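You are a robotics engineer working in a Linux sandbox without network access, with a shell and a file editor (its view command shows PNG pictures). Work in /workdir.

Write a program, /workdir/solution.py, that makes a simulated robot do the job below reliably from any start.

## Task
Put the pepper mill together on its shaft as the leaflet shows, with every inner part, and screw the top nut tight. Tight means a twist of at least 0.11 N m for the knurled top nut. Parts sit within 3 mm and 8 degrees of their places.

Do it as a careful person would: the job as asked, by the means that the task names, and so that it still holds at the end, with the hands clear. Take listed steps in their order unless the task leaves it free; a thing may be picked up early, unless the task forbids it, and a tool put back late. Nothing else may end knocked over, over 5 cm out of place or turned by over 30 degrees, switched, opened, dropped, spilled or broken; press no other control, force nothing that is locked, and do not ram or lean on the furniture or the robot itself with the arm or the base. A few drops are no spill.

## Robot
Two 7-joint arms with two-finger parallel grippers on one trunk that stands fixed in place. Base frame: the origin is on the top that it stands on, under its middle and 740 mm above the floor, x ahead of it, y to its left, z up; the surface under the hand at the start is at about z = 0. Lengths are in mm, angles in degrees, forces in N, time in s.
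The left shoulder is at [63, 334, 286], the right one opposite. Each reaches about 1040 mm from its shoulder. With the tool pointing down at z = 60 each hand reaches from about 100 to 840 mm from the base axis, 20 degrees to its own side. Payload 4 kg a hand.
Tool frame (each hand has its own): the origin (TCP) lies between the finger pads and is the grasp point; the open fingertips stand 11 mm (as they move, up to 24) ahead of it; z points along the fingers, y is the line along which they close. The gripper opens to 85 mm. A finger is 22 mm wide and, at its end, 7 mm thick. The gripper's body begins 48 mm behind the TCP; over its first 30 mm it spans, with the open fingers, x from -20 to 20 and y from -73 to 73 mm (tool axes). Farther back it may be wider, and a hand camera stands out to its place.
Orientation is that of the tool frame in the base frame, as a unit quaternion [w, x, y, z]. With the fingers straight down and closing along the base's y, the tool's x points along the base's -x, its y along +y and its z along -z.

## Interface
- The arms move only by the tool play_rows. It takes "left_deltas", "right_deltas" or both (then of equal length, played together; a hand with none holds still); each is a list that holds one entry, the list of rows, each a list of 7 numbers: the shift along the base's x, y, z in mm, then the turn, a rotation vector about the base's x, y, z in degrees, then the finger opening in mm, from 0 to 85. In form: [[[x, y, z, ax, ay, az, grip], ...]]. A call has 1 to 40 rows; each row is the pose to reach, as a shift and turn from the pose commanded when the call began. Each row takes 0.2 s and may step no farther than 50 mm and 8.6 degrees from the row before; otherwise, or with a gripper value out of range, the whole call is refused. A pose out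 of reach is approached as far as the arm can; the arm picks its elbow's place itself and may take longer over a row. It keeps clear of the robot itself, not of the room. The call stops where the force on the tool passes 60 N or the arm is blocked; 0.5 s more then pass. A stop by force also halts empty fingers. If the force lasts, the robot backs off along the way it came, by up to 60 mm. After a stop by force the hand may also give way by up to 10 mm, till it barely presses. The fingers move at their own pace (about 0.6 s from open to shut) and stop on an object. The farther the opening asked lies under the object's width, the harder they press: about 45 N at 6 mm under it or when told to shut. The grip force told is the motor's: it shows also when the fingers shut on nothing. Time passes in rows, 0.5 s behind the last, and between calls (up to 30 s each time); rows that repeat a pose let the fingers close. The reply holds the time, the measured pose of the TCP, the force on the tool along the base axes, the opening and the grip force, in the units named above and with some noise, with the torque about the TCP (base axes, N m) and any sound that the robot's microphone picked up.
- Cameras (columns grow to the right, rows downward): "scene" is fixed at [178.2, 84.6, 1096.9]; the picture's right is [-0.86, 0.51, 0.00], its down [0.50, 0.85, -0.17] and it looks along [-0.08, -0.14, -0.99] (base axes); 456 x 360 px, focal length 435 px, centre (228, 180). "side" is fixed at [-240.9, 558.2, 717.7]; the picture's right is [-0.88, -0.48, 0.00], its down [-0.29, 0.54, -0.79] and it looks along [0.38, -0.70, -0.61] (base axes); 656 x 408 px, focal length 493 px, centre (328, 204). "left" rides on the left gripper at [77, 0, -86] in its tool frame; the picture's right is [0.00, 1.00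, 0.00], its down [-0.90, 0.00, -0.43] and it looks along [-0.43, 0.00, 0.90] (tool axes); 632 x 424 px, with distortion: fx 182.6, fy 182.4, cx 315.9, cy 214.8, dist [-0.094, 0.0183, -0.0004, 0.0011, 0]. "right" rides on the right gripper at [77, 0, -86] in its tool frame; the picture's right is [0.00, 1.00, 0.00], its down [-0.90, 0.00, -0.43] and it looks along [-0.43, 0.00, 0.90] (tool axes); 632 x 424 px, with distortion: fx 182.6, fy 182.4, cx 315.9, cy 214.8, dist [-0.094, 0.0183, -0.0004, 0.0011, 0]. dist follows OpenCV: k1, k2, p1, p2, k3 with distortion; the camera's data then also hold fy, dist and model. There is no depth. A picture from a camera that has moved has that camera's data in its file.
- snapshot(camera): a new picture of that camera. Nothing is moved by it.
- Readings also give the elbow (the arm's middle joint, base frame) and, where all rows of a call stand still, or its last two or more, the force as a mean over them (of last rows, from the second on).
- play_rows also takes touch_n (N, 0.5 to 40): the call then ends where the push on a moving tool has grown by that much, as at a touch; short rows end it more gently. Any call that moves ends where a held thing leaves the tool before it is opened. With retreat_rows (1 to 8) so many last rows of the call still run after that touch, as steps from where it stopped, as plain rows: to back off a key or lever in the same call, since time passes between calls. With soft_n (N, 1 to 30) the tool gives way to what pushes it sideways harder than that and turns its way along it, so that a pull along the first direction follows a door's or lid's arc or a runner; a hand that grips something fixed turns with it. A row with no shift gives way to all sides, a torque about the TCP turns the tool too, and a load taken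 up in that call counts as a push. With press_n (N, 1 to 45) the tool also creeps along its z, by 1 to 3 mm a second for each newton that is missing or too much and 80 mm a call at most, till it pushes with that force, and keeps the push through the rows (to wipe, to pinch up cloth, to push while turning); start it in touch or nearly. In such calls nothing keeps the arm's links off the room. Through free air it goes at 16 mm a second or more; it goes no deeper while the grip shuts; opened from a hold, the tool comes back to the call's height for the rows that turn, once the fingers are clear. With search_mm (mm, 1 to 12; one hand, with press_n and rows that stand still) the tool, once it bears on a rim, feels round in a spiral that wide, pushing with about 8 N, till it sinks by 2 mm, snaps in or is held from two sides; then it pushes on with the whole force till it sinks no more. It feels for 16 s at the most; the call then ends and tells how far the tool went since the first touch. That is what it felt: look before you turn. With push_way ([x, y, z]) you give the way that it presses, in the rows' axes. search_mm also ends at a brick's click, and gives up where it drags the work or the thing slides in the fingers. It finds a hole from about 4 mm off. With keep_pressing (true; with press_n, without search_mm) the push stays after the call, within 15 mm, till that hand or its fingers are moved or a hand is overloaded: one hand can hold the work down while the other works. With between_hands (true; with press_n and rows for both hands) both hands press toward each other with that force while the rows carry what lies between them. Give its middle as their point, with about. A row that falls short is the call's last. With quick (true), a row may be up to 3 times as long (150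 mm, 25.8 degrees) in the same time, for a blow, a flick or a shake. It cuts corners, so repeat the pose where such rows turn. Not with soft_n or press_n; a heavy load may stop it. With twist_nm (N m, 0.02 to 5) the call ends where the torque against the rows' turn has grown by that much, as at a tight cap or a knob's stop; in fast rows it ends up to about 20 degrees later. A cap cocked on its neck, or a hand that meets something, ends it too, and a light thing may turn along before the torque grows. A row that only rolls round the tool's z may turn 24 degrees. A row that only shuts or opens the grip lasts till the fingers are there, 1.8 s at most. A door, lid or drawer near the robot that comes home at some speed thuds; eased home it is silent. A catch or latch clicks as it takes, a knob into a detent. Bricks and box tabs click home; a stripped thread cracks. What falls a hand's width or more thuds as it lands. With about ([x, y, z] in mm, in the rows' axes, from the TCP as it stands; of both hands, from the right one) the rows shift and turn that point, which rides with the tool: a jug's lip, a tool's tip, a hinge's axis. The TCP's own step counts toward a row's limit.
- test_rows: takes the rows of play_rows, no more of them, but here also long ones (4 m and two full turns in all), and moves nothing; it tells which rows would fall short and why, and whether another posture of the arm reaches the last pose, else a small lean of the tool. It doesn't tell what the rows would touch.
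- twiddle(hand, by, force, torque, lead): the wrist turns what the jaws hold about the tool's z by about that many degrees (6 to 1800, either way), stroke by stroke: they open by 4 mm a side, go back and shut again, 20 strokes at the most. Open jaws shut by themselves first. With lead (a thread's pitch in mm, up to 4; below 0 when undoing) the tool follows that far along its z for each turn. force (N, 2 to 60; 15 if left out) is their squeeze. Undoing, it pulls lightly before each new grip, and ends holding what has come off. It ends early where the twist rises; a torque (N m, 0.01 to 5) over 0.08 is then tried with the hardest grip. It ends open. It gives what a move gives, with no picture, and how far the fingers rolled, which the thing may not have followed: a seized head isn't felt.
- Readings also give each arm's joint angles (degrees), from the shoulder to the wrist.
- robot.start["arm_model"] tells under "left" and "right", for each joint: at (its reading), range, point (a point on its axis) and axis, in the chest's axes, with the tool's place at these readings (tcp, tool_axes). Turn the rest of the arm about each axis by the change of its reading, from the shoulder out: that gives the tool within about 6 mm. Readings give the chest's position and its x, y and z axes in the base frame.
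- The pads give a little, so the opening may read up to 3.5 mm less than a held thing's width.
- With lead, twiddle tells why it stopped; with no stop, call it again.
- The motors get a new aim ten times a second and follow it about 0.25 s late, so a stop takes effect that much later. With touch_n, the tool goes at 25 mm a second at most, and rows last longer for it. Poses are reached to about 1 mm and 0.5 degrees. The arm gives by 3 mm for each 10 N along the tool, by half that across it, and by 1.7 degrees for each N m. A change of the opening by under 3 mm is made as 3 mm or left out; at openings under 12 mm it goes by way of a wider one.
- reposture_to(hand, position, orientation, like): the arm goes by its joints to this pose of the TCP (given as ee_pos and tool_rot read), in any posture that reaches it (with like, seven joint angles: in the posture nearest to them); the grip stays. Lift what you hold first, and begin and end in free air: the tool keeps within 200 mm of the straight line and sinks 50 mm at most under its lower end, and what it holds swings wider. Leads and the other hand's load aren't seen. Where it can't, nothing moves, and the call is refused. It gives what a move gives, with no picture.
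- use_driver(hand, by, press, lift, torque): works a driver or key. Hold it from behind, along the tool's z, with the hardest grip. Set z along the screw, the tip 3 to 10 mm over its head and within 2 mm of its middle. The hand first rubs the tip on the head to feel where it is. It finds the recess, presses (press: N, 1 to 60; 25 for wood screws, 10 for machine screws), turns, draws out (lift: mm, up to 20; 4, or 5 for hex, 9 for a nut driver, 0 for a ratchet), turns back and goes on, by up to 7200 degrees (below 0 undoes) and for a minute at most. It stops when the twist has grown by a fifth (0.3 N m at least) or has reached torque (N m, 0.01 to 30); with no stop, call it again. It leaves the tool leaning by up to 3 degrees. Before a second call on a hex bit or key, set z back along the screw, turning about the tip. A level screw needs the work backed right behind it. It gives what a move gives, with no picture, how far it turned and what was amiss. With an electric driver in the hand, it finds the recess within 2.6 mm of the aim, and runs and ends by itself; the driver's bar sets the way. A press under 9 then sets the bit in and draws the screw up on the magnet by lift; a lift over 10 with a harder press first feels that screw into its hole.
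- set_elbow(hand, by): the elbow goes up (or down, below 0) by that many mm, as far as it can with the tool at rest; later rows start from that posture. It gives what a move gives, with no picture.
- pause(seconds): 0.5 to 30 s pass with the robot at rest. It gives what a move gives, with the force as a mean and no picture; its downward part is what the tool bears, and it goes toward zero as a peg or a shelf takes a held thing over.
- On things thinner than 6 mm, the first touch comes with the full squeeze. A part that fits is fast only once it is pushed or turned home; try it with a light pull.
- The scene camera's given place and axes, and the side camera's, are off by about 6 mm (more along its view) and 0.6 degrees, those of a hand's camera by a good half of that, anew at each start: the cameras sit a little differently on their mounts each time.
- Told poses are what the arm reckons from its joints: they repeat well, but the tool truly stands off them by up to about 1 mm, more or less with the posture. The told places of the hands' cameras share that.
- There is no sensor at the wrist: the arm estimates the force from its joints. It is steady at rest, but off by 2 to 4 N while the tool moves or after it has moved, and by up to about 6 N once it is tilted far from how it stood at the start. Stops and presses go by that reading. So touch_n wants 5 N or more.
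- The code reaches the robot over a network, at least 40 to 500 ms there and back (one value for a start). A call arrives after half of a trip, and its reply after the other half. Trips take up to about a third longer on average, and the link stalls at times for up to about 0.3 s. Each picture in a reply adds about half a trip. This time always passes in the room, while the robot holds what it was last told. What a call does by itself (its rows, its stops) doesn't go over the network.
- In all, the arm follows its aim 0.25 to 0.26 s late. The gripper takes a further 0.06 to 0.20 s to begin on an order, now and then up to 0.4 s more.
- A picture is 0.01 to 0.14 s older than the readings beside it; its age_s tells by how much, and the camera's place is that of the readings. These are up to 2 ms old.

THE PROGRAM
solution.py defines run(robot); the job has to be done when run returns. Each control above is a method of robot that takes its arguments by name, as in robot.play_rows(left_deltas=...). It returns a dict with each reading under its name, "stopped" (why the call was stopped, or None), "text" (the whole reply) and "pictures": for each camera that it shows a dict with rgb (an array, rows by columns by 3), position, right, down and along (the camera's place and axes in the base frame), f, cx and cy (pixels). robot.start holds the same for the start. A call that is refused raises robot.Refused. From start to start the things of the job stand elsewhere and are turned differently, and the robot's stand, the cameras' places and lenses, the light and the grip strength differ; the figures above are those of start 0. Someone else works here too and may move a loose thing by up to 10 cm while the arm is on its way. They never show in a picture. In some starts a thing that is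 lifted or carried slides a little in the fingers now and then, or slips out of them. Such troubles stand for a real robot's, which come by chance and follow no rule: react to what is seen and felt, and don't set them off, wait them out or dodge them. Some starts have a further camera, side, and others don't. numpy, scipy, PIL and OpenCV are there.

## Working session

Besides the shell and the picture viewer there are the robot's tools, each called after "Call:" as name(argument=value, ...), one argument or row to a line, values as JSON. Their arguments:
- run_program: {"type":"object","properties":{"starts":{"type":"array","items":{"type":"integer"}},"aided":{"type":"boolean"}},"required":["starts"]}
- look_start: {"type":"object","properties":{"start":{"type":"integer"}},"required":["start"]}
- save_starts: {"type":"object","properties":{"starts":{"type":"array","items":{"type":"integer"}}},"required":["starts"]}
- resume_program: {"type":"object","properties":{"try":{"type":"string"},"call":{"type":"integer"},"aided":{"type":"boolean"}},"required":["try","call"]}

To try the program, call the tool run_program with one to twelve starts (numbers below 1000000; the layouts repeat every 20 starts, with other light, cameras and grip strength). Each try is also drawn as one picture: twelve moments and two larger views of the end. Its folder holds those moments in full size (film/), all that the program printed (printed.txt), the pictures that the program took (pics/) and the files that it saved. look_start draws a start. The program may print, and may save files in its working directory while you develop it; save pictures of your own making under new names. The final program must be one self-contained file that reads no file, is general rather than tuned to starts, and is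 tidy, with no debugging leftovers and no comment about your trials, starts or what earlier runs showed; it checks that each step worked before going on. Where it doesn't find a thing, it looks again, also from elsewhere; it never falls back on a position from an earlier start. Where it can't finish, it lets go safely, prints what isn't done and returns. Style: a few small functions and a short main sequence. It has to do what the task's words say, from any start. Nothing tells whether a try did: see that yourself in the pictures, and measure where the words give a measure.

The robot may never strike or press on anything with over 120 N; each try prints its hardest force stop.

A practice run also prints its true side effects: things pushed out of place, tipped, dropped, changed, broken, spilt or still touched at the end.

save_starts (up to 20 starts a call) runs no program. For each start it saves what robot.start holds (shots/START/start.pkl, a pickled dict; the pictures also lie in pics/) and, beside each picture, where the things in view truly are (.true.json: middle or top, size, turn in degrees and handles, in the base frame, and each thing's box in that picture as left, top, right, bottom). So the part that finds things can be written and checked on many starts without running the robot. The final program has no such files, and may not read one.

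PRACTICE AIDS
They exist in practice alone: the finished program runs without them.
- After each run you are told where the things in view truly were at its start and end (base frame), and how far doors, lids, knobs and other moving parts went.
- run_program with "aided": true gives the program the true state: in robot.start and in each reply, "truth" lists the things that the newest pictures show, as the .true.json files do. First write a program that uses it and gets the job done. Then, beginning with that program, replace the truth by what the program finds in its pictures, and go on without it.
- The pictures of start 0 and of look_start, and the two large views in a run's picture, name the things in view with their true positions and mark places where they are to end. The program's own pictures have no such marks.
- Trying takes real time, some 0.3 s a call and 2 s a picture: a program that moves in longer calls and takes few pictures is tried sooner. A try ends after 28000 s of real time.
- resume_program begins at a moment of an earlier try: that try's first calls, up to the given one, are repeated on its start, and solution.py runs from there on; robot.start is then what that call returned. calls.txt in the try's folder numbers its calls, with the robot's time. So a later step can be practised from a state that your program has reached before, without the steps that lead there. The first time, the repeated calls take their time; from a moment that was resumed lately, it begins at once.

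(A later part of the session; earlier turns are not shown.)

```bash
cd /workdir && cat src/a_head.py src/b_parts.py src/c_motion.py
```

```text
"""Puts the pepper mill together on its shaft and screws the top nut tight.

Lengths are in mm and angles in degrees, in the robot's base frame.
"""
from collections import Counter, namedtuple
from contextlib import suppress
from functools import lru_cache
from itertools import product

import cv2
import numpy as np
from scipy.optimize import least_squares, linear_sum_assignment
from scipy.spatial import ConvexHull
from scipy.spatial.transform import Rotation, Slerp

UP = np.array([0.0, 0.0, 1.0])
FLAT = np.array([1.0, 1.0, 0.0])
YAWS = np.arange(0.0, 360.0, 15.0)
CAMERA = np.array([77.0, 0.0, -86.0])
TRAVEL_Z = 215.0
SHAFT_TOP = 159.0
SQUARE_TOP = 138.0
LOWEST_OVER_SHAFT = 114.0
STROKE = 150
BORDER = 510.0
GRAIN = 3.0
EASY = 35.0
FAIR, GOOD, SURE = 0.3, 1.0, 1.7
GRID_STEP = 3.0
GRID = np.stack(np.meshgrid(np.arange(-450, 600, GRID_STEP), np.arange(-540, 541, GRID_STEP), 0.0, indexing="ij"), -1)[:, :, 0]


class Trouble(Exception):
    """A step did not work."""


class Refusal(Trouble):
    """The robot would not do a call."""


def attempt(step, *arguments):
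    """Takes a step; returns whether it worked, and tells of its trouble if not."""
    try:
        step(*arguments)
    except Trouble as trouble:
        print(f"Trouble: {trouble}")
        return False
    return True


# ---------------------------------------------------------------- the parts

# Warmth, greenness and brightness of each finish, as logarithms against the table's: facing sideways, then up.
WALNUT, MAPLE, NYLON, BLACK, BRASS, STEEL, IRON, WIRE, HOLE, CAVITY = range(10)
FINISHES = np.float32([
    [[0.72, -0.08, -0.80], [0.78, -0.07, -0.32]],
    [[0.64, 0.01, 0.00], [0.71, 0.02, 0.50]],
    [[0.42, -0.03, 0.15], [0.48, -0.03, 0.65]],
    [[0.15, -0.02, -0.70], [0.39, -0.04, -0.42]],
    [[0.95, 0.13, -0.35], [1.08, 0.13, 0.22]],
    [[0.16, -0.01, -0.25], [0.45, -0.03, 0.35]],
    [[0.18, -0.03, -0.42], [0.39, -0.04, 0.10]],
    [[0.33, -0.02, 0.00], [0.35, -0.02, 0.10]],
    [[0.40, -0.03, -0.45], [0.40, -0.03, -0.45]],
    [[1.08, -0.04, -1.40], [1.08, -0.04, -1.40]]])
SPREAD = np.float32([0.13, 0.04, 0.3])
EVENNESS = np.float32([0.6, 1, 1, 1, 0.25, 1, 1, 1, 0.5, 0.5])


class Place(namedtuple("Place", "origin turn")):
    """A frame: the middle of a part's bottom with z along its axis, or a tool's."""

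    def __matmul__(self, inner):
        return Place(self.at(inner.origin), self.turn * inner.turn)

    def at(self, points):
        return self.origin + self.turn.apply(points)

    def inverse(self):
        return Place(-self.turn.inv().apply(self.origin), self.turn.inv())

    def shifted(self, shift):
        return Place(self.origin + shift, self.turn)

    @property
    def axis(self):
        return self.turn.apply(UP)

    @property
    def tilt(self):
        return np.degrees(np.arccos(np.clip(self.axis[2], -1, 1)))

    @property
    def heading(self):
        return np.degrees(np.arctan2(self.axis[1], self.axis[0]))


Band = namedtuple("Band", "width low high endwise", defaults=[False])


class Part:
    """A turned part.

    Its seat is the height of its bottom in the mill. Its bands are where it can be gripped: the usual one (width, from, to)
    and, for when that is hard to get at, its waist or its two ends.
    The corners of its outline are (radius, height), with a third number where the finish changes.
    It can lie at the given tilts, and a reversible one is the same either way up. It may stand proud of its seat when it
    is let go; press is the finger opening and the force with which it is then pushed home.
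    """

    def __init__(self, name, seat, band, outline, lying=(90,), reversible=False, square=False, proud=4, press=None, waist=None):
        self.name, self.seat, self.lying = name, seat, lying
        self.reversible, self.square, self.proud, self.press = reversible, square, proud, press
        self.corners = np.array([corner[:2] for corner in outline], float)
        self.sides = np.roll(self.corners, -1, 0) - self.corners
        self.finishes = np.array([[c[2] for c in outline[:k + 1] if len(c) > 2][-1] for k in range(len(outline))])
        self.width, (self.radius, self.height) = band[0], self.corners.max(0)
        self.bands = [Band(*band), Band(*waist or (self.height, self.height / 2, self.height / 2, True))][:2 if seat else 1]
        self.shoulder = max((z for r, z in self.corners if r > self.width / 2 + 2), default=-np.inf)
        self.tipping = np.degrees(np.arctan2(self.corners[1, 0], self.height / 2))
        self.cylinders = [(self.radius, 0.0, self.height)] if seat else [(self.radius, 0.0, 18.0), (4.0, 18.0, self.height)]
        self.spheres = np.array([(point.real, point.imag, z, GRAIN) for radius, low, high in self.cylinders
                                 for z in np.linspace(low + GRAIN, high - GRAIN, int((high - low) / 35) + 2)
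                                 for rim in [np.exp(2j * np.pi * np.linspace(0, 1, int(radius / 2.5), False))]
                                 for point in np.r_[0, (radius - GRAIN) * rim]])

    def resting(self, xy, tilt=0.0, heading=0.0):
        """The place of the part on the table with its middle over xy and its top tilted toward heading."""
        turn = Rotation.from_euler("ZY", [heading, tilt], degrees=True)
        height = (self.corners @ [abs(np.sin(np.radians(tilt))), -np.cos(np.radians(tilt))]).max()
        return Place(np.r_[xy[:2], height] - turn.apply(UP) * FLAT * self.height / 2, turn)

    def middle(self, place):
        return place.at(self.height / 2 * UP)


FOOT, CONE, RING, SPRING, BODY, COLLAR, BUSH, DISC, HEAD, COLLET, NUT = PARTS = [
    Part("foot", 0, (6, 112, 134), lying=(100,), outline=[
        (0, 0, WALNUT), (27, 0), (27, 14), (25.5, 18), (17.5, 18), (17.5, 10, STEEL),
        (3.4, 10), (3.4, 138), (2.8, 159), (0, 159)]),
    Part("grinding cone", 10, (22, 1.5, 7), lying=(90, 109), square=True, outline=[
        (4, 0, IRON), (11, 0), (10, 8), (8, 16), (4, 16, HOLE)]),
    Part("grinding ring", 10, (33, 7, 18), reversible=True, outline=[
        (12.5, 0, STEEL), (16.5, 0), (16.5, 18), (12, 18, HOLE)]),
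    Part("spring", 26, (13, 7, 18), reversible=True, outline=[
        (4.5, 0, WIRE), (6.5, 0), (6.5, 18), (4.5, 18, HOLE)]),
    Part("body", 18, (33, 79, 92), lying=(92,), press=(22, 15), waist=(44, 44, 56), outline=[
        (17, 0, WALNUT), (26, 0), (26, 10), (20, 50), (24, 76), (16.5, 76), (16.5, 92), (13, 92, CAVITY), (13, 20), (17, 20)]),
    Part("collar", 94, (51, 1.5, 10), reversible=True, proud=15, press=(39, 15), outline=[
        (17, 0, MAPLE), (25.5, 0), (25.5, 10), (17, 10)]),
    Part("guide bush", 101.5, (32, 10, 17), lying=(68, 90), proud=8, press=(14, 45), outline=[
        (5, 0, NYLON), (12.5, 0), (12.5, 8.5), (16, 8.5), (16, 17), (4.5, 17, HOLE)]),
    Part("drive disc", 118, (30, 1.5, 9), square=True, proud=10, press=(14, 15), outline=[
        (4, 0, BLACK), (15, 0), (15, 9), (4, 9, HOLE)]),
    Part("head", 104, (52, 10, 24), lying=(90, 130), proud=8, press=(14, 15), outline=[
        (17.5, 0, WALNUT), (23, 0), (23, 6), (26, 19), (22, 32), (12, 39), (4.5, 40), (4.5, 26, CAVITY), (17.5, 26)]),
    Part("collet", 144, (21, 1.5, 8), press=(12, 15), outline=[
        (4.6, 0, BRASS), (11, 0), (10.7, 5), (9.1, 8), (3.5, 8)]),
    Part("top nut", 152, (21, 2, 10), lying=(90, 149), proud=9, press=(0, 0), outline=[
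        (3, 0, STEEL), (8, 0), (10.5, 1.3), (10.3, 13.8), (4.5, 17.3), (0, 18), (0, 12, HOLE), (3, 12)]),
]


# ---------------------------------------------------------------- geometry and clearance

# The robot's post as upright cylinders (x, y, radius, bottom, top): its base, its plate and its leaning pole.
POST = [(0, 0, 52, 0, 38), (0, 0, 36, 0, 80), (-75, 0, 32, 78, 118), (-35, 0, 30, 78, 100), (30, 0, 29, 78, 100),
        (60, 13, 18, 78, 100), (60, -13, 18, 78, 100),
        *((0.265 * (50 - z), 0, 26 + z / 25, z, z + 80) for z in range(90, 900, 80))]


def attitude(yaw, lean=0.0):
    """The tool pointing down, turned by yaw; with a lean above 0 its camera is on the upper side."""
    angles = np.stack(np.broadcast_arrays(yaw, np.add(lean, 180.0)), axis=-1)
    return Rotation.from_euler("ZY", angles, degrees=True)


def fingertip(opening):
    """How far the fingertips stand ahead of the TCP."""
    return 24.0 - 0.9 * (57.0 - np.sqrt(57.0 ** 2 - (opening / 2 - 4.7) ** 2))


def hand_spheres(opening):
    """Spheres (x, y, z, radius; tool frame) that cover the gripper, its cameras and the wrist."""
    y, tip = opening / 2, fingertip(opening)
    half = [(x, y + 3.5, tip - back, 3.5) for x in (-7.5, 0, 7.5) for back in (3.5, 12)]
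    half += [(x, *rest) for x in (-6, 6) for rest in (
        (y + 6, tip - 24, 6), (y + 15, tip - 42, 13), (0.6 * y + 30, tip - 62, 13), (0.3 * y + 47, tip - 86, 13))]
    half += [(0, 20, -68, 20), (56, 24, -155, 27), (-44, 6, -94, 17), (80, 4, -95, 22)]
    axis = [(0, 0, z, r) for z, r in ((-112, 40), (-150, 42), (-190, 46), (-230, 48), (-270, 48))]
    return np.array(half + [(x, -y, z, r) for x, y, z, r in half] + axis)


def cylinder_gaps(points, cylinders):
    """Distances from points to the nearest of some upright cylinders (x, y, radius, bottom, top)."""
    x, y, radius, bottom, top = np.array(cylinders, np.float32).T
    p = points[..., None].astype(np.float32)
    out = np.hypot(p[..., 0, :] - x, p[..., 1, :] - y) - radius
    up = np.maximum(bottom - p[..., 2, :], p[..., 2, :] - top)
    return (np.hypot(np.maximum(out, 0), np.maximum(up, 0)) + np.minimum(np.maximum(out, up), 0)).min(-1)


def spheres_over(cylinders):
    """Spheres (x, y, z, radius) that cover upright cylinders."""
    return np.array([(x, y, z, 1.1 * r + 1) for x, y, r, low, high in cylinders
                     for z in np.linspace(low, high, 2 * int((high - low) / r / 0.8) + 3)[1::2]]).reshape(-1, 4)


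def room_gaps(points, leaflet):
    """Distances from points to the leaflet (the place of its front edge), the wall behind it and the neighbours' work."""
    x, y, z = np.moveaxis(points, -1, 0)
    neighbours = np.maximum(BORDER - np.abs(y), z - np.where(np.abs(y) > 560, 280, 115))
    if leaflet is None:
        return np.min([neighbours, z - 270, 510 - x], axis=0)
    back, side, _ = np.moveaxis((points - leaflet.origin) @ leaflet.turn.as_matrix(), -1, 0)
    wedge = np.max([0.5 * z - 0.866 * back, np.abs(side) - 210, z - 270], axis=0) - 3
    wall = abs(leaflet.origin[0]) + 210 - np.sign(leaflet.origin[0]) * x
    return np.min([neighbours, wedge, wall], axis=0)


class Chain:
    """An arm's kinematics, for many postures at once."""

    def __init__(self, model, chest):
        self.at, self.range = np.array(model["at"]), np.array(model["range"])
        self.axis = np.array(model["axis"]) / np.linalg.norm(model["axis"], axis=1)[:, None]
        self.point, self.tcp = np.add(model["point"], chest), np.add(model["tcp"], chest)
        self.tool = Rotation.from_matrix(np.transpose(model["tool_axes"])).as_matrix()
        self.base = (*self.point[0, :2], 48, 0, 335)
        self.column = [self.base, (*self.point[0, :2], 71, 70, 700)]

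    def forward(self, q):
        """TCPs, tool axes, joint points and joint axes of the postures q."""
        turn, shift, points, axes = np.tile(np.eye(3), (len(q), 1, 1)), 0.0, [], []
        for i in range(7):
            points.append(turn @ self.point[i] + shift)
            axes.append(turn @ self.axis[i])
            turn = turn @ Rotation.from_rotvec(np.outer(q[:, i] - self.at[i], self.axis[i]), degrees=True).as_matrix()
            shift = points[-1] - turn @ self.point[i]
        return turn @ self.tcp + shift, turn @ self.tool, np.stack(points, 1), np.stack(axes, 1)

    def solve(self, tcp, axes, q=None):
        """Postures with the elbow up (or near q) for these poses, and which of them get there."""
        fresh = q is None
        if fresh:
            x, y, _ = (tcp - 309 * axes[:, :, 2] - self.point[0]).T
            q = np.tile([0.0, 25, 0, 110, 0, 45, 0], (len(axes), 1))
            q[:, 0] = np.degrees(np.arctan2(y, x)) * self.axis[0, 2]
        for _ in range(30 if fresh else 8):
            at, tool, points, joints = self.forward(q)
            miss = np.c_[(tcp - at) / 200, Rotation.from_matrix(axes @ tool.transpose(0, 2, 1)).as_rotvec()]
            jacobian = np.concatenate([np.cross(joints, at[:, None] - points) / 200, joints], 2)
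            weighted = jacobian * np.array([1, 1, 0.05, 1, 1, 1, 3])[:, None]
            square = weighted.transpose(0, 2, 1) @ jacobian + 1e-3 * np.eye(6)
            step = np.degrees(weighted @ np.linalg.solve(square, miss[..., None]))[..., 0]
            q = q + step / np.maximum(1, np.abs(step).max(1) / 25)[:, None]
            q[:, 6] = (q[:, 6] + 180) % 360 - 180
            flip = fresh & (np.abs(q[:, 4]) > 50) & (np.maximum(np.abs(q[:, 4]), 65) + np.abs(q[:, 6]) > 225)
            q[flip, 4:] = q[flip, 4:] * [1, -1, 1] - np.sign(q[flip, 4:]) * [180, 0, 180]
            q[:, :6] = np.clip(q[:, :6], self.range[:6, 0] + 3, self.range[:6, 1] - 3)
        return q, (np.linalg.norm(miss, axis=1) < 0.005) & (np.abs(q[:, 6]) < 160)

    def spheres(self, q, hand):
        """Centres and radii of spheres that cover the hand, the forearm and the upper arm."""
        tcp, tool, points, _ = self.forward(q)
        links = [points[:, a] + k * (points[:, b] - points[:, a])
                 for a, b, ks in ((5, 3, np.arange(0, 1, 0.2)), (3, 1, np.arange(0, 0.9, 0.12))) for k in ks]
        centres = np.concatenate([tcp[:, None] + hand[:, :3] @ tool.transpose(0, 2, 1), np.stack(links, 1)], 1)
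        return centres, np.r_[hand[:, 3], np.full(len(links), 52.0)]


# ---------------------------------------------------------------- an arm

# A way is a path of the TCP at one turn, with the postures along it. A load is a part, its place in the tool's
# frame, its width between the pads, the tilt at which it is to be set down (None if it is to go on the shaft), how
# much is wrong with holding it so, and the parts that ride on it.
Way = namedtuple("Way", "score arm postures path turn")
Load = namedtuple("Load", "part place width goal flaw riders", defaults=[None, 0.0, ()])


def shape_of(opening, load=None):
    """Spheres that cover a hand and what it holds."""
    if load is None:
        return hand_spheres(opening)
    spheres = np.vstack([load.part.spheres, *(rider.spheres + [0, 0, rider.seat, 0] for rider in load.riders)])
    return np.vstack([hand_spheres(opening), np.c_[load.place.at(spheres[:, :3]), spheres[:, 3]]])


class Arm:
    """One arm with its gripper and camera."""

    def __init__(self, cell, name):
        self.cell, self.name, self.side = cell, name, 1 if name == "left" else -1
        self.chain = Chain(cell.state["arm_model"][name], cell.state["chest position"])
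        self.rest = self.chain.solve(np.array([[110.0, 630 * self.side, 420]]), attitude([90 * self.side]).as_matrix())[0][0]
        self.opening, self.load, self.mount = 85.0, None, np.zeros(6)
        self.waiting, self.parked, self.came = self.rest, False, None

    def read(self, what):
        return np.array(self.cell.state[f"{self.name}_{what}"], float)

    @property
    def joints(self):
        return self.read("joint angles")

    @property
    def tcp(self):
        return self.read("ee_pos")

    @property
    def turn(self):
        return Rotation.from_quat(np.roll(self.read("tool_rot"), -1))

    @property
    def tool(self):
        return Place(self.tcp, self.turn)

    @property
    def held(self):
        """The place of the load."""
        return self.tool @ self.load.place

    @property
    def other(self):
        return self.cell.arms[self is self.cell.arms[0]]

    def cylinders(self, q):
        """Upright cylinders that cover the arm in a posture, with the room that the robot keeps around its base."""
        centres, radii = self.chain.spheres(q[None], hand_spheres(self.opening))
        links = [(x, y, 0.9 * r, z - 0.7 * r, z + 0.7 * r) for (x, y, z), r in zip(centres[0], radii) if r > 12]
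        return self.chain.column + links

    def clearance(self, q, shape, obstacles):
        """The least gap, for each posture, between the arm and all around it; only a load may touch the table."""
        centres, radii = self.chain.spheres(q, shape)
        table = centres[..., 2] + np.where((centres[..., 2] > radii) | (radii == GRAIN), 14, 0)
        gaps = np.min([cylinder_gaps(centres, obstacles), room_gaps(centres, self.cell.leaflet), table], axis=0)
        own = cylinder_gaps(centres[:, :len(shape)], self.chain.column)
        return np.minimum((gaps - radii).min(1), (own - shape[:, 3]).min(1))

    def ways(self, paths, turns, shape, skip=(), cost=0.0, start=None):
        """Those tool paths (candidates, waypoints, 3) that the arm can follow at their turns, the best first.

        After troubles the order is shaken, so that a way that fails is not taken again and again.
        """
        obstacles = self.cell.obstacles(skip) + self.other.cylinders(self.other.waiting)
        alive, axes, gap = np.arange(len(paths)), turns.as_matrix(), np.full(len(paths), np.inf)
        postures, q = np.zeros((*paths.shape[:2], 7)), None
        for k in range(paths.shape[1]):
            q, reached = self.chain.solve(paths[alive, k], axes[alive], q)
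            postures[alive, k], gap[alive] = q, np.minimum(gap[alive], self.clearance(q, shape, obstacles))
            keep = reached & (gap[alive] > 0) & (k == 0 or np.abs(q - postures[alive, k - 1]).max(1) < 45)
            alive, q = alive[keep], q[keep]
            if not len(alive):
                return []
        strain = np.maximum(np.abs(q[:, [3, 5, 6]]) - [135, 100, 130], 0).sum(1) + np.maximum(30 - q[:, 3], 0)
        effort = 0.025 * np.abs(postures[alive, 0] - (self.joints if start is None else start)).max(1) + 4 * (q[:, 5] < 10)
        chance = min(self.cell.troubles, 6) * self.cell.random.uniform(-1, 1, len(q))
        score = (cost + 150 / (np.abs(gap) + 1))[alive] + 0.3 * strain + effort + chance
        return [Way(score[i], self, postures[alive[i]], paths[alive[i]], turns[int(alive[i])]) for i in np.argsort(score)]

    def play(self, poses, **options):
        """Follows the poses (TCP, turn, opening); returns why the arm was stopped, or None."""
        for first in range(0, len(poses), 40):
            rows = [[*map(float, tcp - self.tcp), *map(float, (turn * self.turn.inv()).as_rotvec(degrees=True)), float(opening)]
                    for tcp, turn, opening in poses[first:first + 40]]
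            self.opening = rows[-1][6]
            stopped = self.cell.call("play_rows", **{f"{self.name}_deltas": [rows]}, **options)
            if stopped:
                return stopped

    def reach(self, points=None, turn=None, opening=None, step=30.0, spin=7.0, hold=1, **options):
        """Goes in straight lines through points, turning on the first; returns why it was stopped, or None."""
        points = np.vstack([self.tcp, self.tcp if points is None else points])
        swing = np.zeros(3) if turn is None else (turn * self.turn.inv()).as_rotvec()
        counts = np.linalg.norm(np.diff(points, axis=0), axis=1) // step + 1
        counts[0] = max(counts[0], np.degrees(np.linalg.norm(swing)) // spin + 1)
        tcps = [tcp for a, b, count in zip(points, points[1:], counts) for tcp in np.linspace(a, b, int(count) + 1)[1:]]
        opening = self.opening if opening is None else opening
        return self.play([(tcp, Rotation.from_rotvec(min(k / counts[0], 1) * swing) * self.turn, opening)
                          for k, tcp in enumerate(tcps + hold * tcps[-1:], 1)], **options)

    def move(self, *pose, **options):
        """Like reach, where nothing should be in the way."""
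        stopped = self.reach(*pose, **options)
        if stopped:
            raise Trouble(stopped)

    def settle(self, tcp, turn):
        """Moves to a pose nearby and trims what is left of the error."""
        for _ in range(4):
            self.move(tcp, turn, step=15.0, hold=2)
            if np.linalg.norm(self.tcp - tcp) < 0.4:
                return

    def straight(self, start, goal, load):
        """Whether a load can go in a straight line from the posture start to the posture goal, with the other arm parked."""
        q = np.linspace(start, goal, 40)
        tcps, tools, _, _ = self.chain.forward(q[[0, -1]])
        axes = Slerp([0, 39], Rotation.from_matrix(tools))(np.arange(40)).as_matrix()
        for _ in range(2):
            q, reached = self.chain.solve(np.linspace(*tcps, 40), axes, q)
        obstacles = self.cell.obstacles(self.cell.group(load.part, load.place)) + self.other.cylinders(self.other.rest)
        smooth = reached.all() and np.abs(np.diff(q, axis=0)).max() < 15 and np.abs(q[:, 5]).min() > 10
        return smooth and self.clearance(q, shape_of(load.width, load), obstacles).min() > 18

    def route(self, start, goal, shape, other):
        """Postures that lead clear of everything from start to goal, with the other arm in the posture other; or None."""
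        ends, obstacles = np.array([start, goal]), self.cell.obstacles() + self.other.cylinders(other)
        slack, levels = self.clearance(ends, shape, obstacles) - 2, self.chain.forward(ends)[0][:, 2]

        def free(a, b):
            path = np.linspace(a, b, int(np.abs(b - a).max() / 2.5) + 2)
            heights = self.chain.forward(path)[0][:, 2]
            if heights.min() < levels.min() - 15 or heights.max() > max(levels.max() + 100, 600):
                return False
            need = np.minimum(20, (slack + 0.5 * np.abs(path[:, None] - ends).max(2)).min(1))
            return (self.clearance(path, shape, obstacles) >= need).all()

        if free(*ends):
            return ends
        random = self.cell.random
        for spread in (0.2, 0.4, 0.6, 0.8, 1.0, 1.0):
            vias = start + random.uniform(-0.2, 1.2, (60, 1)).clip(0, 1) * (goal - start)
            vias += spread * (random.normal(size=(60, 7)) * [30, 20, 8, 20, 15, 25, 40] + [0, -20, 0, 20, 0, 0, 0])
            vias = np.clip(vias, self.chain.range[:, 0] + 5, self.chain.range[:, 1] - 5)
            vias = vias[self.clearance(vias, shape, obstacles) > 25]
            routes = [np.array([start, a, b, goal]) for a, b in product(
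                [via for via in vias if free(start, via)], [via for via in vias if free(via, goal)])]
            for route in sorted(routes, key=lambda route: np.linalg.norm(np.diff(route, axis=0), axis=1).sum())[:40]:
                if free(*route[1:3]):
                    return route

    def trace(self, route, opening):
        """Leads the tool along the path that it takes when the joints follow a route."""
        tcps, tools, _, _ = self.chain.forward(np.vstack([np.linspace(a, b, 300) for a, b in zip(route, route[1:])]))
        turns = Rotation.from_matrix(tools)
        effort = np.cumsum(np.r_[0, np.maximum(np.linalg.norm(np.diff(tcps, axis=0), axis=1) / 36,
                                               (turns[1:] * turns[:-1].inv()).magnitude() / np.radians(6.5))])
        picks = np.searchsorted(effort, np.linspace(0, effort[-1], int(effort[-1]) + 2)[1:] - 1e-9)
        self.play([(tcps[i], turns[int(i)], opening) for i in [*picks, picks[-1], picks[-1]]])

    def reposture(self, goal):
        """Goes by the joints to a posture nearby; returns whether the robot found a way."""
        tcp, tool, _, _ = self.chain.forward(goal[None])
        with suppress(Refusal):
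            self.cell.call("reposture_to", hand=self.name, position=tcp[0].tolist(), like=goal.tolist(),
                           orientation=np.roll(Rotation.from_matrix(tool[0]).as_quat(), 1).tolist())
            return True

    def hop(self, route, opening):
        """Follows a route by the joints."""
        self.reach(opening=opening)
        for a, b in zip(route, route[1:]):
            for posture in np.linspace(a, b, int(np.abs(b - a).max() / 60) + 2)[1:]:
                if not self.reposture(posture):
                    self.trace([self.joints, posture], opening)

    def travel(self, goal, opening):
        """Takes the arm to the posture goal; by its joints if the wrist has to straighten or the tool gets stuck on the way."""
        self.parked = False
        for stuck in (False, True):
            route = self.route(self.joints, goal, shape_of(max(opening, self.opening), self.load), self.other.joints)
            if route is None:
                break
            bent = route[:, 5].min() > 10 or route[:, 5].max() < -10
            (self.trace if bent and not stuck else self.hop)(route, opening)
            if np.linalg.norm(self.tcp - self.chain.forward(goal[None])[0]) < 40:
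                if np.abs(self.joints - goal)[[1, 3, 4, 5, 6]].max() > 15:
                    self.reposture(goal)
                return
        raise Trouble(f"the {self.name} arm found no way through")

    def park(self):
        """Takes the arm out to its own side."""
        if not self.parked:
            self.withdraw()
            self.travel(self.rest, self.opening)
            self.parked = True

    def go(self, way, opening, lowest=0):
        """Takes the arm to a way, with the other one parked; empty fingers open to opening.

        A load goes straight and no higher than it has to, and may join the way as far down as the waypoint lowest.
        """
        for level in (3, 2, 1, 0) if self.load and self.came else ():
            start = self.chain.solve(self.way_out(level)[-1:], self.turn.as_matrix()[None], self.joints[None])[0][0]
            if self.straight(start, way.postures[min(level, lowest)], self.load):
                self.withdraw(level)
                self.came = way, opening
                return self.move(way.path[min(level, lowest)], way.turn)
        self.withdraw()
        self.other.park()
        self.travel(way.postures[0], self.opening if self.load else opening)
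        self.came = way, opening

    def let_go(self):
        """Opens the fingers as far as there is room for on the way by which they came."""
        self.load = None
        self.move(opening=self.came[1], hold=3)

    def way_out(self, level):
        """The points from the TCP back up the way by which the hand came, as far as the waypoint level."""
        path = self.came[0].path[::-1]
        aside = self.tcp - [np.interp(self.tcp[2], path[:, 2], column) for column in path.T]
        above = (path[:, 2] > self.tcp[2] + 3) & (np.arange(len(path))[::-1] >= level)
        return np.vstack([self.tcp, path[above] + aside * FLAT])

    def withdraw(self, level=0):
        if self.came:
            if not self.load and self.opening < self.came[1]:
                self.let_go()
            points = self.way_out(level)[1:]
            stopped, self.came = len(points) and self.reach(points), None
            if stopped:
                raise Trouble(stopped)

    def look(self):
        return self.cell.look(self.name, self.mount)
```

```bash
cd /workdir && cat src/d_cell.py src/f_plans.py src/g_finding.py
```

```text
# ---------------------------------------------------------------- the cell

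class Cell:
    """The robot and what it knows of the table.

    The stack is the foot with the parts on its shaft; seated is the last of them that is known to be in its place.
    Fallen parts may lie any way up, and shifted ones were brought into the open. Trail is the last known place of a
    part that went missing, and jaws is the line along which the fingers stood when they last worked at the mill.
    """

    def __init__(self, robot):
        self.robot, self.state = robot, dict(robot.start)
        self.leaflet, self.edges, self.clutter = None, None, []
        self.places, self.stack, self.seated, self.jaws = {}, [FOOT], FOOT, np.zeros(3)
        self.surveyed = self.tight = False
        self.fallen, self.shifted, self.trail = set(), set(), FOOT.resting([200.0, 0.0])
        self.troubles, self.vain_searches, self.random = 0, 0, np.random.default_rng(0)
        self.arms = [Arm(self, "left"), Arm(self, "right")]

    def call(self, control, **arguments):
        """Works a control of the robot and checks that no load was lost; returns why it was stopped, or None."""
        try:
            reply = getattr(self.robot, control)(**arguments)
        except self.robot.Refused as refusal:
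            raise Refusal(f"{control} was refused: {refusal}") from refusal
        self.state.update(reply)
        stopped, arm = reply.get("stopped"), self.carrier
        if arm and arm.read("grip_width") < arm.load.width - 4.5:
            part, self.trail, arm.load = arm.load.part, arm.held, None
            raise Trouble(f"the {part.name} slipped out of the fingers")
        if arm and stopped and "left the tool" in stopped:
            raise Trouble(stopped)
        return stopped or next((line for line in reply["text"].splitlines() if "out of reach" in line), None)

    def look(self, camera, mount=np.zeros(6)):
        self.call("snapshot", camera=camera)
        blockers = [spheres_over(POST + [arm.chain.base for arm in self.arms])]
        for arm in self.arms:
            centres, radii = arm.chain.spheres(arm.joints[None], hand_spheres(arm.read("grip_width")))
            blockers.append(np.c_[centres[0] + arm.tcp - arm.chain.forward(arm.joints[None])[0], radii])
        return View(self.state["pictures"][camera], np.vstack(blockers), mount)

    @property
    def carrier(self):
        """The arm that holds a part, or None."""
        return next((arm for arm in self.arms if arm.load), None)

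    @property
    def carried(self):
        return self.group(self.carrier.load.part, self.carrier.held) if self.carrier else {}

    @property
    def missing(self):
        return [part for part in PARTS if part not in [*self.places, *self.carried, *self.stack[1:]]]

    @property
    def mill(self):
        return self.places[FOOT].origin

    def group(self, part, place):
        """A part at a place; the foot comes with all that is on its shaft."""
        return {each: Place(place.at(each.seat * UP), place.turn) for each in self.stack} if part is FOOT else {part: place}

    def put(self, part, place):
        self.places.update(self.group(part, place))

    def forget(self, part):
        self.trail = self.places[part]
        for each in self.group(part, self.places[part]):
            del self.places[each]

    def stack_up(self, part):
        self.stack.append(part)
        self.put(FOOT, self.places[FOOT])

    def unstack(self):
        self.forget(self.stack.pop())

    def inland(self, points):
        """How far points lie inside the edges of the table."""
        return -(points[..., :2] @ self.edges[:, :2].T + self.edges[:, 2]).max(-1)

    def obstacles(self, skip=()):
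        """Upright cylinders that cover the camera post, the clutter and the parts."""
        cylinders = POST + self.clutter
        for part, place in self.places.items():
            for radius, low, high in () if part in skip else part.cylinders:
                cuts = np.linspace(low, high, 2 + int(place.tilt > 1) * int((high - low) / 25))
                for a, b in zip(place.at(np.outer(cuts[:-1], UP)), place.at(np.outer(cuts[1:], UP))):
                    rim = radius * np.sin(np.radians(place.tilt))
                    cylinders.append((*(a + b)[:2] / 2, np.hypot(radius, np.hypot(*(a - b)[:2]) / 2),
                                      min(a[2], b[2]) - rim, max(a[2], b[2]) + rim))
        return cylinders


# ---------------------------------------------------------------- planning grips

# A grip is a way to a part, the load that it then is, and the way to where it is set down if it is not to be fitted.
Grip = namedtuple("Grip", "way load onward", defaults=[None])


@lru_cache(None)
def hold(part, tilt=0, lean=0, goal=None, band=0):
    """The load with the band well between the pads, the fingers off the table, and little to fall when set down at goal."""
    width, low, high, endwise = part.bands[band]
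    turn, tip = attitude(0, lean).inv() * part.resting([0, 0], tilt, 90 * endwise).turn, fingertip(width) * UP
    across, deep = (grid.ravel() for grid in np.meshgrid(np.arange(-12.0, 13), np.arange(-6.0, 26, 0.25)))
    axis = turn.apply(UP)
    origins = tip + np.c_[across, 0 * across, -deep] - axis * (low + high) / 2

    def over_table(pose):
        up = attitude(0, lean + pose - tilt).inv().apply(UP)
        return part.resting([0, 0], pose).origin[2] + (tip - origins) @ up - 11 * abs(up[0])

    line = origins[:, None] + np.outer(np.linspace(low, high, 15), axis) - tip
    cover = np.minimum(11 - np.abs(line[..., 0]), -line[..., 2]).clip(0, 3).mean(1)
    flaws = 5 * (3 - cover) + 0.7 * np.maximum(-over_table(goal or 0), 0) + 0.005 * (across ** 2 + deep ** 2)
    flaws += 99 * (over_table(tilt) < (0.99 if tilt or lean else low - 0.01))
    lowest = (tip - origins) @ axis - 11 * abs(axis[0]) - 35 * max(axis[2], 0)
    flaws += 99 * (abs(axis[2]) > 0.7 if band else lowest < part.shoulder + 2)
    best = flaws.argmin()
    return Load(part, Place(origins[best], turn), width, goal, flaws[best]) if flaws[best] < 15 else None


def tool_paths(places, load, slant=False):
    """Ways of the tool from above to where its load is at these places, and the tool's turns."""
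    tools = [place @ load.place.inverse() for place in places]
    tcps, turns = np.array([tool.origin for tool in tools]), Rotation.concatenate([tool.turn for tool in tools])
    back = -turns.apply(UP) if slant else UP
    near = [tcps + distance * back for distance in (70, 40, 18, 0)]
    top = near[0] * FLAT + np.outer(np.maximum(TRAVEL_Z, tcps[:, 2] + 125), UP)
    return np.stack([top, (top + near[0]) / 2, *near], 1), turns


def grips(cell, part, place, arms, lean=0, side=1, goal=None, band=0, cramped=False):
    """The grips on a part with this lean, the best first.

    Side tells which way its top points, and goal at what tilt it is to end. Of a cramped part, which may be in touch
    with something, only the hand has to keep clear.
    """
    tilt = round(place.tilt)
    load = hold(part, side * tilt, lean, goal and side * goal, band)
    if load is None or part.bands[band].endwise and (tilt % 180 == 0 or goal != tilt):
        return []
    hand = hand_spheres(load.width)
    hand = hand[hand[:, 2] < -55]
    if (cylinder_gaps(load.place.inverse().at(hand[:, :3]), [(0, 0, *c) for c in part.cylinders]) < hand[:, 3] - 4).any():
        return []
    skews = YAWS if tilt % 180 == 0 else np.arange(-24, 25, 12) if goal == tilt else np.zeros(1)
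    pivot = np.mean(part.bands[band][1:3]) * UP
    places = [part.resting([0, 0], side * tilt, place.heading + 90 - 90 * side + skew) for skew in skews]
    paths, turns = tool_paths([each.shifted((place.at(pivot) - each.at(pivot)) * FLAT) for each in places], load, slant=True)
    cost = load.flaw + 0.2 * abs(lean) + 3 * (lean < 0) + 0.6 * np.abs(skews) * bool(tilt % 180)
    cost += 0.2 * (goal or 0) * (goal != tilt and tilt < 120) + cell.random.uniform(0, max(2 * cell.troubles - 4, 0))
    shape = shape_of(load.width + 16, None if cramped else load)
    found = [Grip(way, load) for arm in arms for way in arm.ways(paths, turns, shape, cell.group(part, place), cost)]
    return sorted(found, key=lambda grip: grip.way.score)


def fitting_ways(arm, load, mill, sweep=0):
    """The ways down the shaft, from where the camera sees the mill, on which the wrist can turn clockwise by sweep."""
    turns = attitude(YAWS)
    over = mill - turns.apply(load.place.origin)
    low = over + load.part.seat * UP
    low[:, 2] = np.maximum(low[:, 2], LOWEST_OVER_SHAFT)
    top = over + SHAFT_TOP * UP
    paths = np.stack([top + 35 * UP - turns.apply([30, 0, 0]), top + 25 * UP, top, low], 1)
    ways = arm.ways(paths, turns, shape_of(load.part.width + 12, load), PARTS)
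    rolls = np.array([arm.side * way.postures[-1][6] for way in ways if way.score < 40])
    return [way for way in ways
            if all((np.abs(rolls - arm.side * way.postures[-1][6] - k) < 9).any() for k in range(0, sweep + 1, 15))]


def fitters(cell, mill):
    """The arms that can fit parts to a mill standing there."""
    return [arm for arm in cell.arms if all(fitting_ways(arm, hold(part), mill, STROKE) for part in (BODY, COLLAR))]


def rim_grips(cell, mill, skip):
    """The grips on the rim of the foot, with the hand's camera above or below, the best first."""
    found = []
    for short, lean, cost in ((9.0, 64, 0), (-11.0, -46, 15)):
        load = Load(FOOT, Place(np.array([short, 0, 23]), attitude(0, lean)).inverse(), 2 * FOOT.radius, 0, 0, cell.stack[1:])
        paths, turns = tool_paths([FOOT.resting(mill, 0, yaw) for yaw in YAWS], load, slant=True)
        found += [Grip(way, load) for arm in cell.arms for way in arm.ways(paths, turns, shape_of(74), skip, cost)]
    return sorted(found, key=lambda grip: grip.way.score)


def plan_tightening(cell, mill):
    """A way for one hand to the rim of the foot, and one for the other hand to the nut; or None."""
    for way, _, _ in rim_grips(cell, mill, PARTS):
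        way.arm.waiting = way.postures[-1]
        turning = fitting_ways(way.arm.other, hold(NUT), mill, 270)
        way.arm.waiting = way.arm.rest
        if turning:
            return way, turning[0]


def workable(cell, mill):
    return bool(fitters(cell, mill) and plan_tightening(cell, mill))


def free_spots(cell, part):
    """Places in the open where a part can stand and be worked with, the handiest first."""
    spots = np.array([(x, y, 0.0) for x, y in product(np.arange(110, 341, 15), np.arange(-240, 241, 15))])
    obstacles = cell.obstacles(cell.stack if part is FOOT else [part])
    room = np.min([cylinder_gaps(spots + z * UP, obstacles) for z in (5, 85)], axis=0) - part.radius
    room = np.minimum(room, np.minimum(room_gaps(spots, cell.leaflet), cell.inland(spots)) - 60 - part.radius)
    chance = 10 * cell.troubles * cell.random.random(len(spots))
    order = np.argsort(np.hypot(spots[:, 0] - 240, spots[:, 1]) - 3 * np.minimum(room, 55) + chance)
    chosen = []
    for spot in spots[order][room[order] > 18]:
        if len(chosen) < 12 and all(np.linalg.norm(spot - other) > 40 for other in chosen):
            chosen.append(spot)
    if part is FOOT:
        return sorted((spot for spot in chosen if workable(cell, spot)), key=lambda spot: -len(fitters(cell, spot)))
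    arms = FOOT in cell.places and fitters(cell, cell.mill) or cell.arms
    return [spot for spot in chosen if any(grip.way.score < EASY - 5 for grip in grips(cell, part, part.resting(spot), arms))]


def shifting_grips(cell, part, place, choices):
    """The best grips of each choice (lean, side, goal, band, cramped), the best first."""
    places = [place, place @ Place(part.height * UP, attitude(0))] if part.reversible and place.tilt > 1 else [place]
    found = [grip for choice, each in product(choices, places) for grip in grips(cell, part, each, cell.arms, *choice)[:2]]
    return sorted(found, key=lambda grip: grip.way.score)


def turning_grips(cell, part, place):
    """The grips that turn a fallen part so far that it settles upright, or at least on its side if it is upside down."""
    tilt, choices = round(place.tilt), []
    for side, lean in product((1, -1), (0, 15, 30, 50, 60, -15, -30, -40) if tilt else ()):
        goal = max(0, tilt - (lean + 40 if side > 0 else 60 - lean))
        if goal <= (90 if tilt > 120 else 0.73 * part.tipping):
            choices += [(lean, side, goal, band) for band in range(len(part.bands))]
    return [grip for grip in shifting_grips(cell, part, place, choices) if grip.way.score < 1.4 * EASY]


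def putting_way(arm, load, start, spots):
    """A way from the posture start to set the load down at a spot where it can be turned further if need be; or None."""
    cell, part, shape, ways = arm.cell, load.part, shape_of(load.width + 16, load), []
    upright = abs(load.goal) < part.tipping
    crosswise = 8 * np.abs(np.cos(np.radians(YAWS))) * (not upright)
    for spot in spots:
        paths, turns = tool_paths([part.resting(spot, load.goal, yaw).shifted(12 * UP) for yaw in YAWS], load)
        found = arm.ways(paths, turns, shape, cell.group(part, load.place), crosswise, start)
        ways += [way for way in found[:3] if way.score < EASY]
    for way in sorted(ways, key=lambda way: not arm.straight(start, way.postures[0], load)):
        if upright or turning_grips(cell, part, (Place(way.path[-1], way.turn) @ load.place).shifted(-12 * UP)):
            if arm.route(start, way.postures[0], shape, arm.other.rest) is not None:
                return way


def grips_to_shift(cell, part, place):
    """Grips that bring a part away, the best kind first."""
    tilt = round(place.tilt)
    if part is FOOT and BODY in cell.stack and not tilt:
        yield from rim_grips(cell, place.origin, cell.stack)
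        return
    yield from turning_grips(cell, part, place)
    leans, sides, bands = (0, 15, -15, 30, -30, 45, -45, 60, 70), (1, -1) if tilt % 180 else [1], range(len(part.bands))
    for cramped in (False, True):
        yield from shifting_grips(cell, part, place, product(leans, sides, [tilt], bands, [cramped]))


def plan_shift(cell, part):
    """A grip with which a part can be brought into the open, and if possible turned toward upright; or None."""
    spots = free_spots(cell, part)
    for grip in grips_to_shift(cell, part, cell.places[part]):
        if onward := putting_way(grip.way.arm, grip.load, grip.way.postures[0], spots):
            return grip._replace(onward=onward)


# ---------------------------------------------------------------- finding things

# Outlooks of the left hand over the table (x, y, the camera's height, yaw); the right hand's are their mirror images.
OUTLOOKS = [(290, 60, 300, 180), (135, 30, 380, 0), (0, 140, 300, 60),
            (190, 190, 300, 270), (300, 310, 300, 105), (190, 440, 310, 150)]


def outlooks(cell, arms, xy, height, yaw, standoff, lean):
    """The ways to where a hand's camera is at about this height and yaw, standoff short of xy."""
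    yaws, lifts = (grid.ravel() for grid in np.meshgrid(YAWS, [0, 15, 40, 80, 140]))
    turns = attitude(yaws, lean)
    tcps = np.r_[xy[:2], height] + np.outer(lifts, UP) + attitude(yaws).apply([standoff, 0, 0]) - turns.apply(CAMERA)
    cost = 0.3 * lifts + (0 if yaw is None else 0.25 * np.abs((yaws - yaw + 180) % 360 - 180))
    paths = np.stack([tcps * FLAT + np.outer(np.maximum(tcps[:, 2], TRAVEL_Z), UP), tcps], 1)
    return [way for arm in arms
            for way in arm.ways(paths, turns, shape_of(arm.opening if arm.load else 85, arm.load), cost=cost)]


def overlook(cell, xy, height, yaw=None, standoff=0.0, lean=0, arms=None):
    """A view of xy, with the hand at another lean if there is no room for this one; None if no hand gets there."""
    arms = arms or ([cell.carrier] if cell.carrier else cell.arms)
    for stance in ((standoff, lean), (standoff, lean + 30), (-70, 45), (100, 0)):
        way = min(outlooks(cell, arms, xy, height, yaw, *stance), key=lambda way: way.score, default=None)
        if way and attempt(way.arm.go, way, 85):
            if way.path[1, 2] < TRAVEL_Z:
                way.arm.reach(way.path[1], way.turn, hold=2)
            return way.arm.look()


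def sweep(cell, arm):
    """An arm's views of its half of the table."""
    views = [overlook(cell, (x, arm.side * y), height, arm.side * yaw, arms=[arm]) for x, y, height, yaw in OUTLOOKS]
    return list(filter(None, views))


def find_leaflet(views):
    """The place of the middle of the leaflet's front edge, with x pointing away from the robot; or None."""
    floor, best = floor_map(views), (0.6, None)
    offsets = np.stack(np.meshgrid(*[np.arange(-95, 96) * GRID_STEP] * 2, 0.0, indexing="ij"), -1)[:, :, 0]
    for heading in [*np.arange(-40, 41, 1.5), *np.arange(140, 221, 1.5)]:
        turn = Rotation.from_euler("z", heading, degrees=True)
        back, side, _ = np.moveaxis(offsets @ turn.as_matrix(), -1, 0)
        edge = np.where((back > 0) & (np.abs(side) < 210), 1, -1 - 2 * (back > 0)) * (np.abs(back) < 21) * (np.abs(side) < 270)
        fits = cv2.filter2D(floor, -1, np.float32(edge / np.abs(edge).sum()), borderType=cv2.BORDER_CONSTANT)
        fits *= (np.abs(GRID[..., 1]) < 280) & (GRID @ turn.apply([1, 0, 0]) > 60)
        if fits.max() > best[0]:
            best = fits.max(), Place(GRID.reshape(-1, 3)[fits.argmax()], turn)
    return best[1]


def find_edges(views):
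    """The lines that bound the bare table."""
    bare = cv2.morphologyEx(np.uint8(floor_map(views) < -0.5), cv2.MORPH_OPEN, np.ones((5, 5)))
    count, labels, boxes, _ = cv2.connectedComponentsWithStats(bare)
    if count < 2:
        raise Trouble("the table is not in sight")
    return ConvexHull(GRID[labels == 1 + boxes[1:, 4].argmax(), :2]).equations


def blobs(cell, views, slack):
    """The middles and radii of the things on the table that are not accounted for."""
    stuff = floor_map(views, 9, slack, cell.obstacles()) > 0.2
    points = GRID[stuff] + 9 * UP
    off_leaflet = (room_gaps(points, cell.leaflet) > 6 + slack) | (np.abs(points[:, 1]) > BORDER - 20)
    stuff[stuff] = (cell.inland(points) > 6 + slack) & off_leaflet
    boxes = cv2.connectedComponentsWithStats(np.uint8(stuff))[2][1:, :4]
    found = [((GRID[row, column] + GRID[row + rows - 1, column + columns - 1]) / 2, max(rows, columns) * GRID_STEP / 2 - slack)
             for column, row, columns, rows in boxes]
    return [(middle, radius) for middle, radius in found if abs(middle[1]) < BORDER]


def judge(cell, views, part, place, reach, count=3):
    """The place near this one where a part fits the nearest views that show it, and the match; None if none does."""
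    views = [view for view in views if view.shows_well(part, place)]
    views = sorted(views, key=lambda view: view.rays(place.origin)[1])[:count]
    if not views:
        return place, None
    others = {other: cell.places[other] for other in (FOOT, BODY, HEAD)
              if other in cell.places and other not in cell.group(part, place)}
    others.update(cell.carried)
    found = match(views, cell.group(part, place), reach, others)
    if reach > 3 and np.linalg.norm(found.shift) > 4 and found.quality > 0:
        return judge(cell, views, part, place.shifted(found.shift), 3, count)
    return place.shifted(found.shift), found


def best_pose(cell, groups, part, middle, reach, count):
    """The place and match of a part at its likeliest attitude around middle; each group of views is matched by itself."""
    def trial(tilt, heading):
        place = part.resting(middle, tilt, heading)
        found = [pair for views in groups if (pair := judge(cell, views, part, place, reach, count))[1]]
        if not found:
            return -np.inf, place, None
        origin, score, quality = (np.mean(column, axis=0) for column in zip(*[(at.origin, *fit[1:]) for at, fit in found]))
        return score * (1 + 0.02 * place.axis @ cell.trail.axis), Place(origin, place.turn), Match(None, score, quality)

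    def best(attitudes):
        return max((trial(*angles) for angles in attitudes), key=lambda found: found[0])[1:]

    if part not in cell.fallen:
        return best([(0, 0)])
    place, found = best([(0, 0), *product(part.lying, range(0, 180, 30))] if part.reversible else
                        [(0, 0), (180, 0), *product(part.lying, range(0, 360, 30))])
    for step in (12, 5, 2) if round(place.tilt) % 180 else ():
        middle, reach = part.middle(place), 2
        place, found = best([(round(place.tilt), place.heading + k * step) for k in (-1, 0, 1)])
    return place, found


def mouth(view, middle):
    """Half the width of the square hole in the upper face of the drive disc; its underside has the wider lead-in."""
    halves, spread = np.arange(2, 6.1, 0.1), np.linspace(-2.5, 2.5, 15)
    out, along = around(np.array([1.0, 0.0]), np.radians(np.arange(0, 360, 3) + np.array([[0], [90]])))[:, :, None, None]
    points = middle + DISC.height / 2 * UP + out * halves[:, None, None] + along * spread[:, None]
    light = view.colours(points.reshape(-1, len(spread), 3))[..., 2].mean(1).reshape(4, -1, len(halves))
    slopes = np.nan_to_num(np.abs(light[..., 4:] - light[..., :-4]))
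    sides = slopes[:, (slopes ** 2).sum((0, 2)).argmax()]
    edges = sides[:, 1:-1] > np.maximum(sides[:, :-2], sides[:, 2:]).clip(0.05)
    return np.sort((edges * halves[3:-3]).max(1))[-2]


def examine(cell, part, place, sure):
    """The place of a part that seems to be here, from two close views if there is room for them; None if it is not there."""
    middle, size = part.middle(place), max(max(each.height, 2 * each.radius) for each in cell.missing)
    height, lean = (max(size, 30) + 32, -30) if size < 40 and cell.missing == [part] else (size + 110, 0)
    places = dict(cell.places)
    cell.put(part, place)
    try:
        views = list(filter(None, (overlook(cell, middle, height, yaw, 27, lean) for yaw in (130, 230))))
    finally:
        cell.places = places
    if not views:
        return place if sure else None
    guess, (place, found) = place, best_pose(cell, [[view] for view in views], part, middle, 6, 1)
    if not found or found.quality < GOOD:
        return guess if sure and cell.vain_searches else None
    if part is DISC and part in cell.fallen and round(place.tilt) != 90:
        widths = [mouth(view, part.middle(judge(cell, [view], part, place, 3)[0]))
                  for view in views if view.shows_well(part, place)]
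        return part.resting(part.middle(place), 180 * (max(widths, default=0) > 4.15))
    return place


def identify(cell, views, rough=False):
    """Gives the missing parts the places of the blobs that they fit best, with a closer look where in doubt."""
    slack, count = (9, 1) if rough else (0, 3)
    wanted, spots = cell.missing, blobs(cell, views, slack)
    scores, trials = np.zeros((len(wanted), len(spots))), {}
    for (i, part), (j, (middle, radius)) in product(enumerate(wanted), enumerate(spots)):
        if 0.4 * part.radius - slack < radius < part.radius + 0.6 * part.height + 8:
            _, found = trials[i, j] = best_pose(cell, [views], part, middle, 6 + slack + abs(radius - part.radius), count)
            scores[i, j] = found.score if found and found.quality > FAIR else 0
    while scores.any():
        i, j = max(zip(*linear_sum_assignment(scores, maximize=True)), key=lambda pair: scores[pair])
        part, (place, found), scores[i, j] = wanted[i], trials[i, j], 0
        if not rough and (part in cell.fallen or found.quality < SURE):
            place = examine(cell, part, place, found.quality > SURE)
        if place and cylinder_gaps(part.middle(place), cell.obstacles()) > -3:
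            cell.put(part, place)
            scores[i], scores[:, j] = 0, 0


def calibrate(cell, views):
    """How a camera sits on its mount, from where its views show the same parts."""
    marks = [part for part in (FOOT, RING, COLLAR, BUSH, DISC, HEAD, COLLET) if part in cell.places]
    tops = np.array([cell.places[part].origin + min(part.height, 18) * UP for part in marks]).reshape(-1, 3)

    def misses(x):
        for view in views:
            view.aim(x[:6])
        points = tops + np.c_[x[6:].reshape(-1, 2), np.zeros(len(marks))]
        errors = [view.pixels(points[k]) - pixel for view, k, pixel in sightings]
        return np.r_[np.ravel(errors) / 0.15, x[:3] / 3, x[3:6] / 0.4, x[6:] / 10]

    x = np.zeros(6 + 2 * len(marks))
    for reach in (20, 3):
        sightings = []
        for view, (k, part) in product(views, enumerate(marks)):
            place, found = judge(cell, [view], part, cell.places[part].shifted([*x[6 + 2 * k:8 + 2 * k], 0]), reach)
            if found and found.quality > GOOD:
                sightings.append((view, k, view.pixels(place.origin + tops[k, 2] * UP)))
        x = least_squares(misses, x, loss="soft_l1").x
        misses(x)
    return x[:6]


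def survey(cell):
    """Finds the leaflet, the parts and other people's things at the sides, and calibrates the hands' cameras on the way."""
    for arm in cell.arms:
        arm.move(np.clip(arm.tcp, [-np.inf, -np.inf, 340], [380, np.inf, np.inf]))
    for arm in sorted(cell.arms, key=lambda arm: -arm.side * arm.tcp[1]):
        arm.park()
    leaflet = find_leaflet([cell.look("scene")])
    cell.leaflet = leaflet and leaflet.shifted(leaflet.turn.apply([-20, 0, 0]))
    halves = [sweep(cell, arm) for arm in cell.arms]
    views = halves[0] + halves[1]
    cell.leaflet = find_leaflet(views) or cell.leaflet
    if cell.leaflet is None:
        raise Trouble("the leaflet is not in sight")
    cell.edges = find_edges(views)
    identify(cell, views, rough=True)
    for arm, half in zip(cell.arms, halves):
        arm.mount = calibrate(cell, half)
    cell.leaflet, cell.edges = find_leaflet(views) or cell.leaflet, find_edges(views)
    cell.places.clear()
    cell.surveyed = True
    identify(cell, views)
    if not cell.missing:
        cell.clutter = [(x, y, radius + 5, 0, 115) for (x, y, _), radius in blobs(cell, views, 0)
                        if radius > 11 and abs(y) > 360]


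def follow(cell, part, view, reach):
    """Brings a part's place up to date; it must be about where it was."""
    was = cell.places[part].origin
    place, found = judge(cell, [view], part, cell.places[part], reach)
    if found and found.quality < FAIR:
        cell.forget(part)
        raise Trouble(f"the {part.name} is gone from its place")
    cell.put(part, place)
    if np.linalg.norm(place.origin - was) > 8:
        raise Trouble(f"the {part.name} has moved")


def search(cell):
    """Looks for the missing parts around where one was last seen, then farther, then all over the table."""
    trail = cell.trail.origin * FLAT
    for radius, count in ((50, 2), (190, 5), (None, 0)):
        if radius:
            spots = trail + around(np.array([radius, 0.0]), np.linspace(0, 2 * np.pi, count, False) + np.pi / 2)
            views = list(filter(None, (overlook(cell, spot, 310, standoff=20) for spot in spots)))
        else:
            views = [view for arm in cell.arms for view in sweep(cell, arm)]
        for part in [part for part in cell.places if part not in cell.stack[1:]]:
            place, found = judge(cell, views, part, cell.places[part], 6)
            cell.put(part, place)
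            if found and found.quality < FAIR:
                cell.forget(part)
        cell.fallen.update(cell.missing)
        identify(cell, views)
        if not cell.missing:
            cell.vain_searches = 0
            return
    cell.vain_searches += 1
    raise Trouble("not found: " + ", ".join(part.name for part in cell.missing))
```

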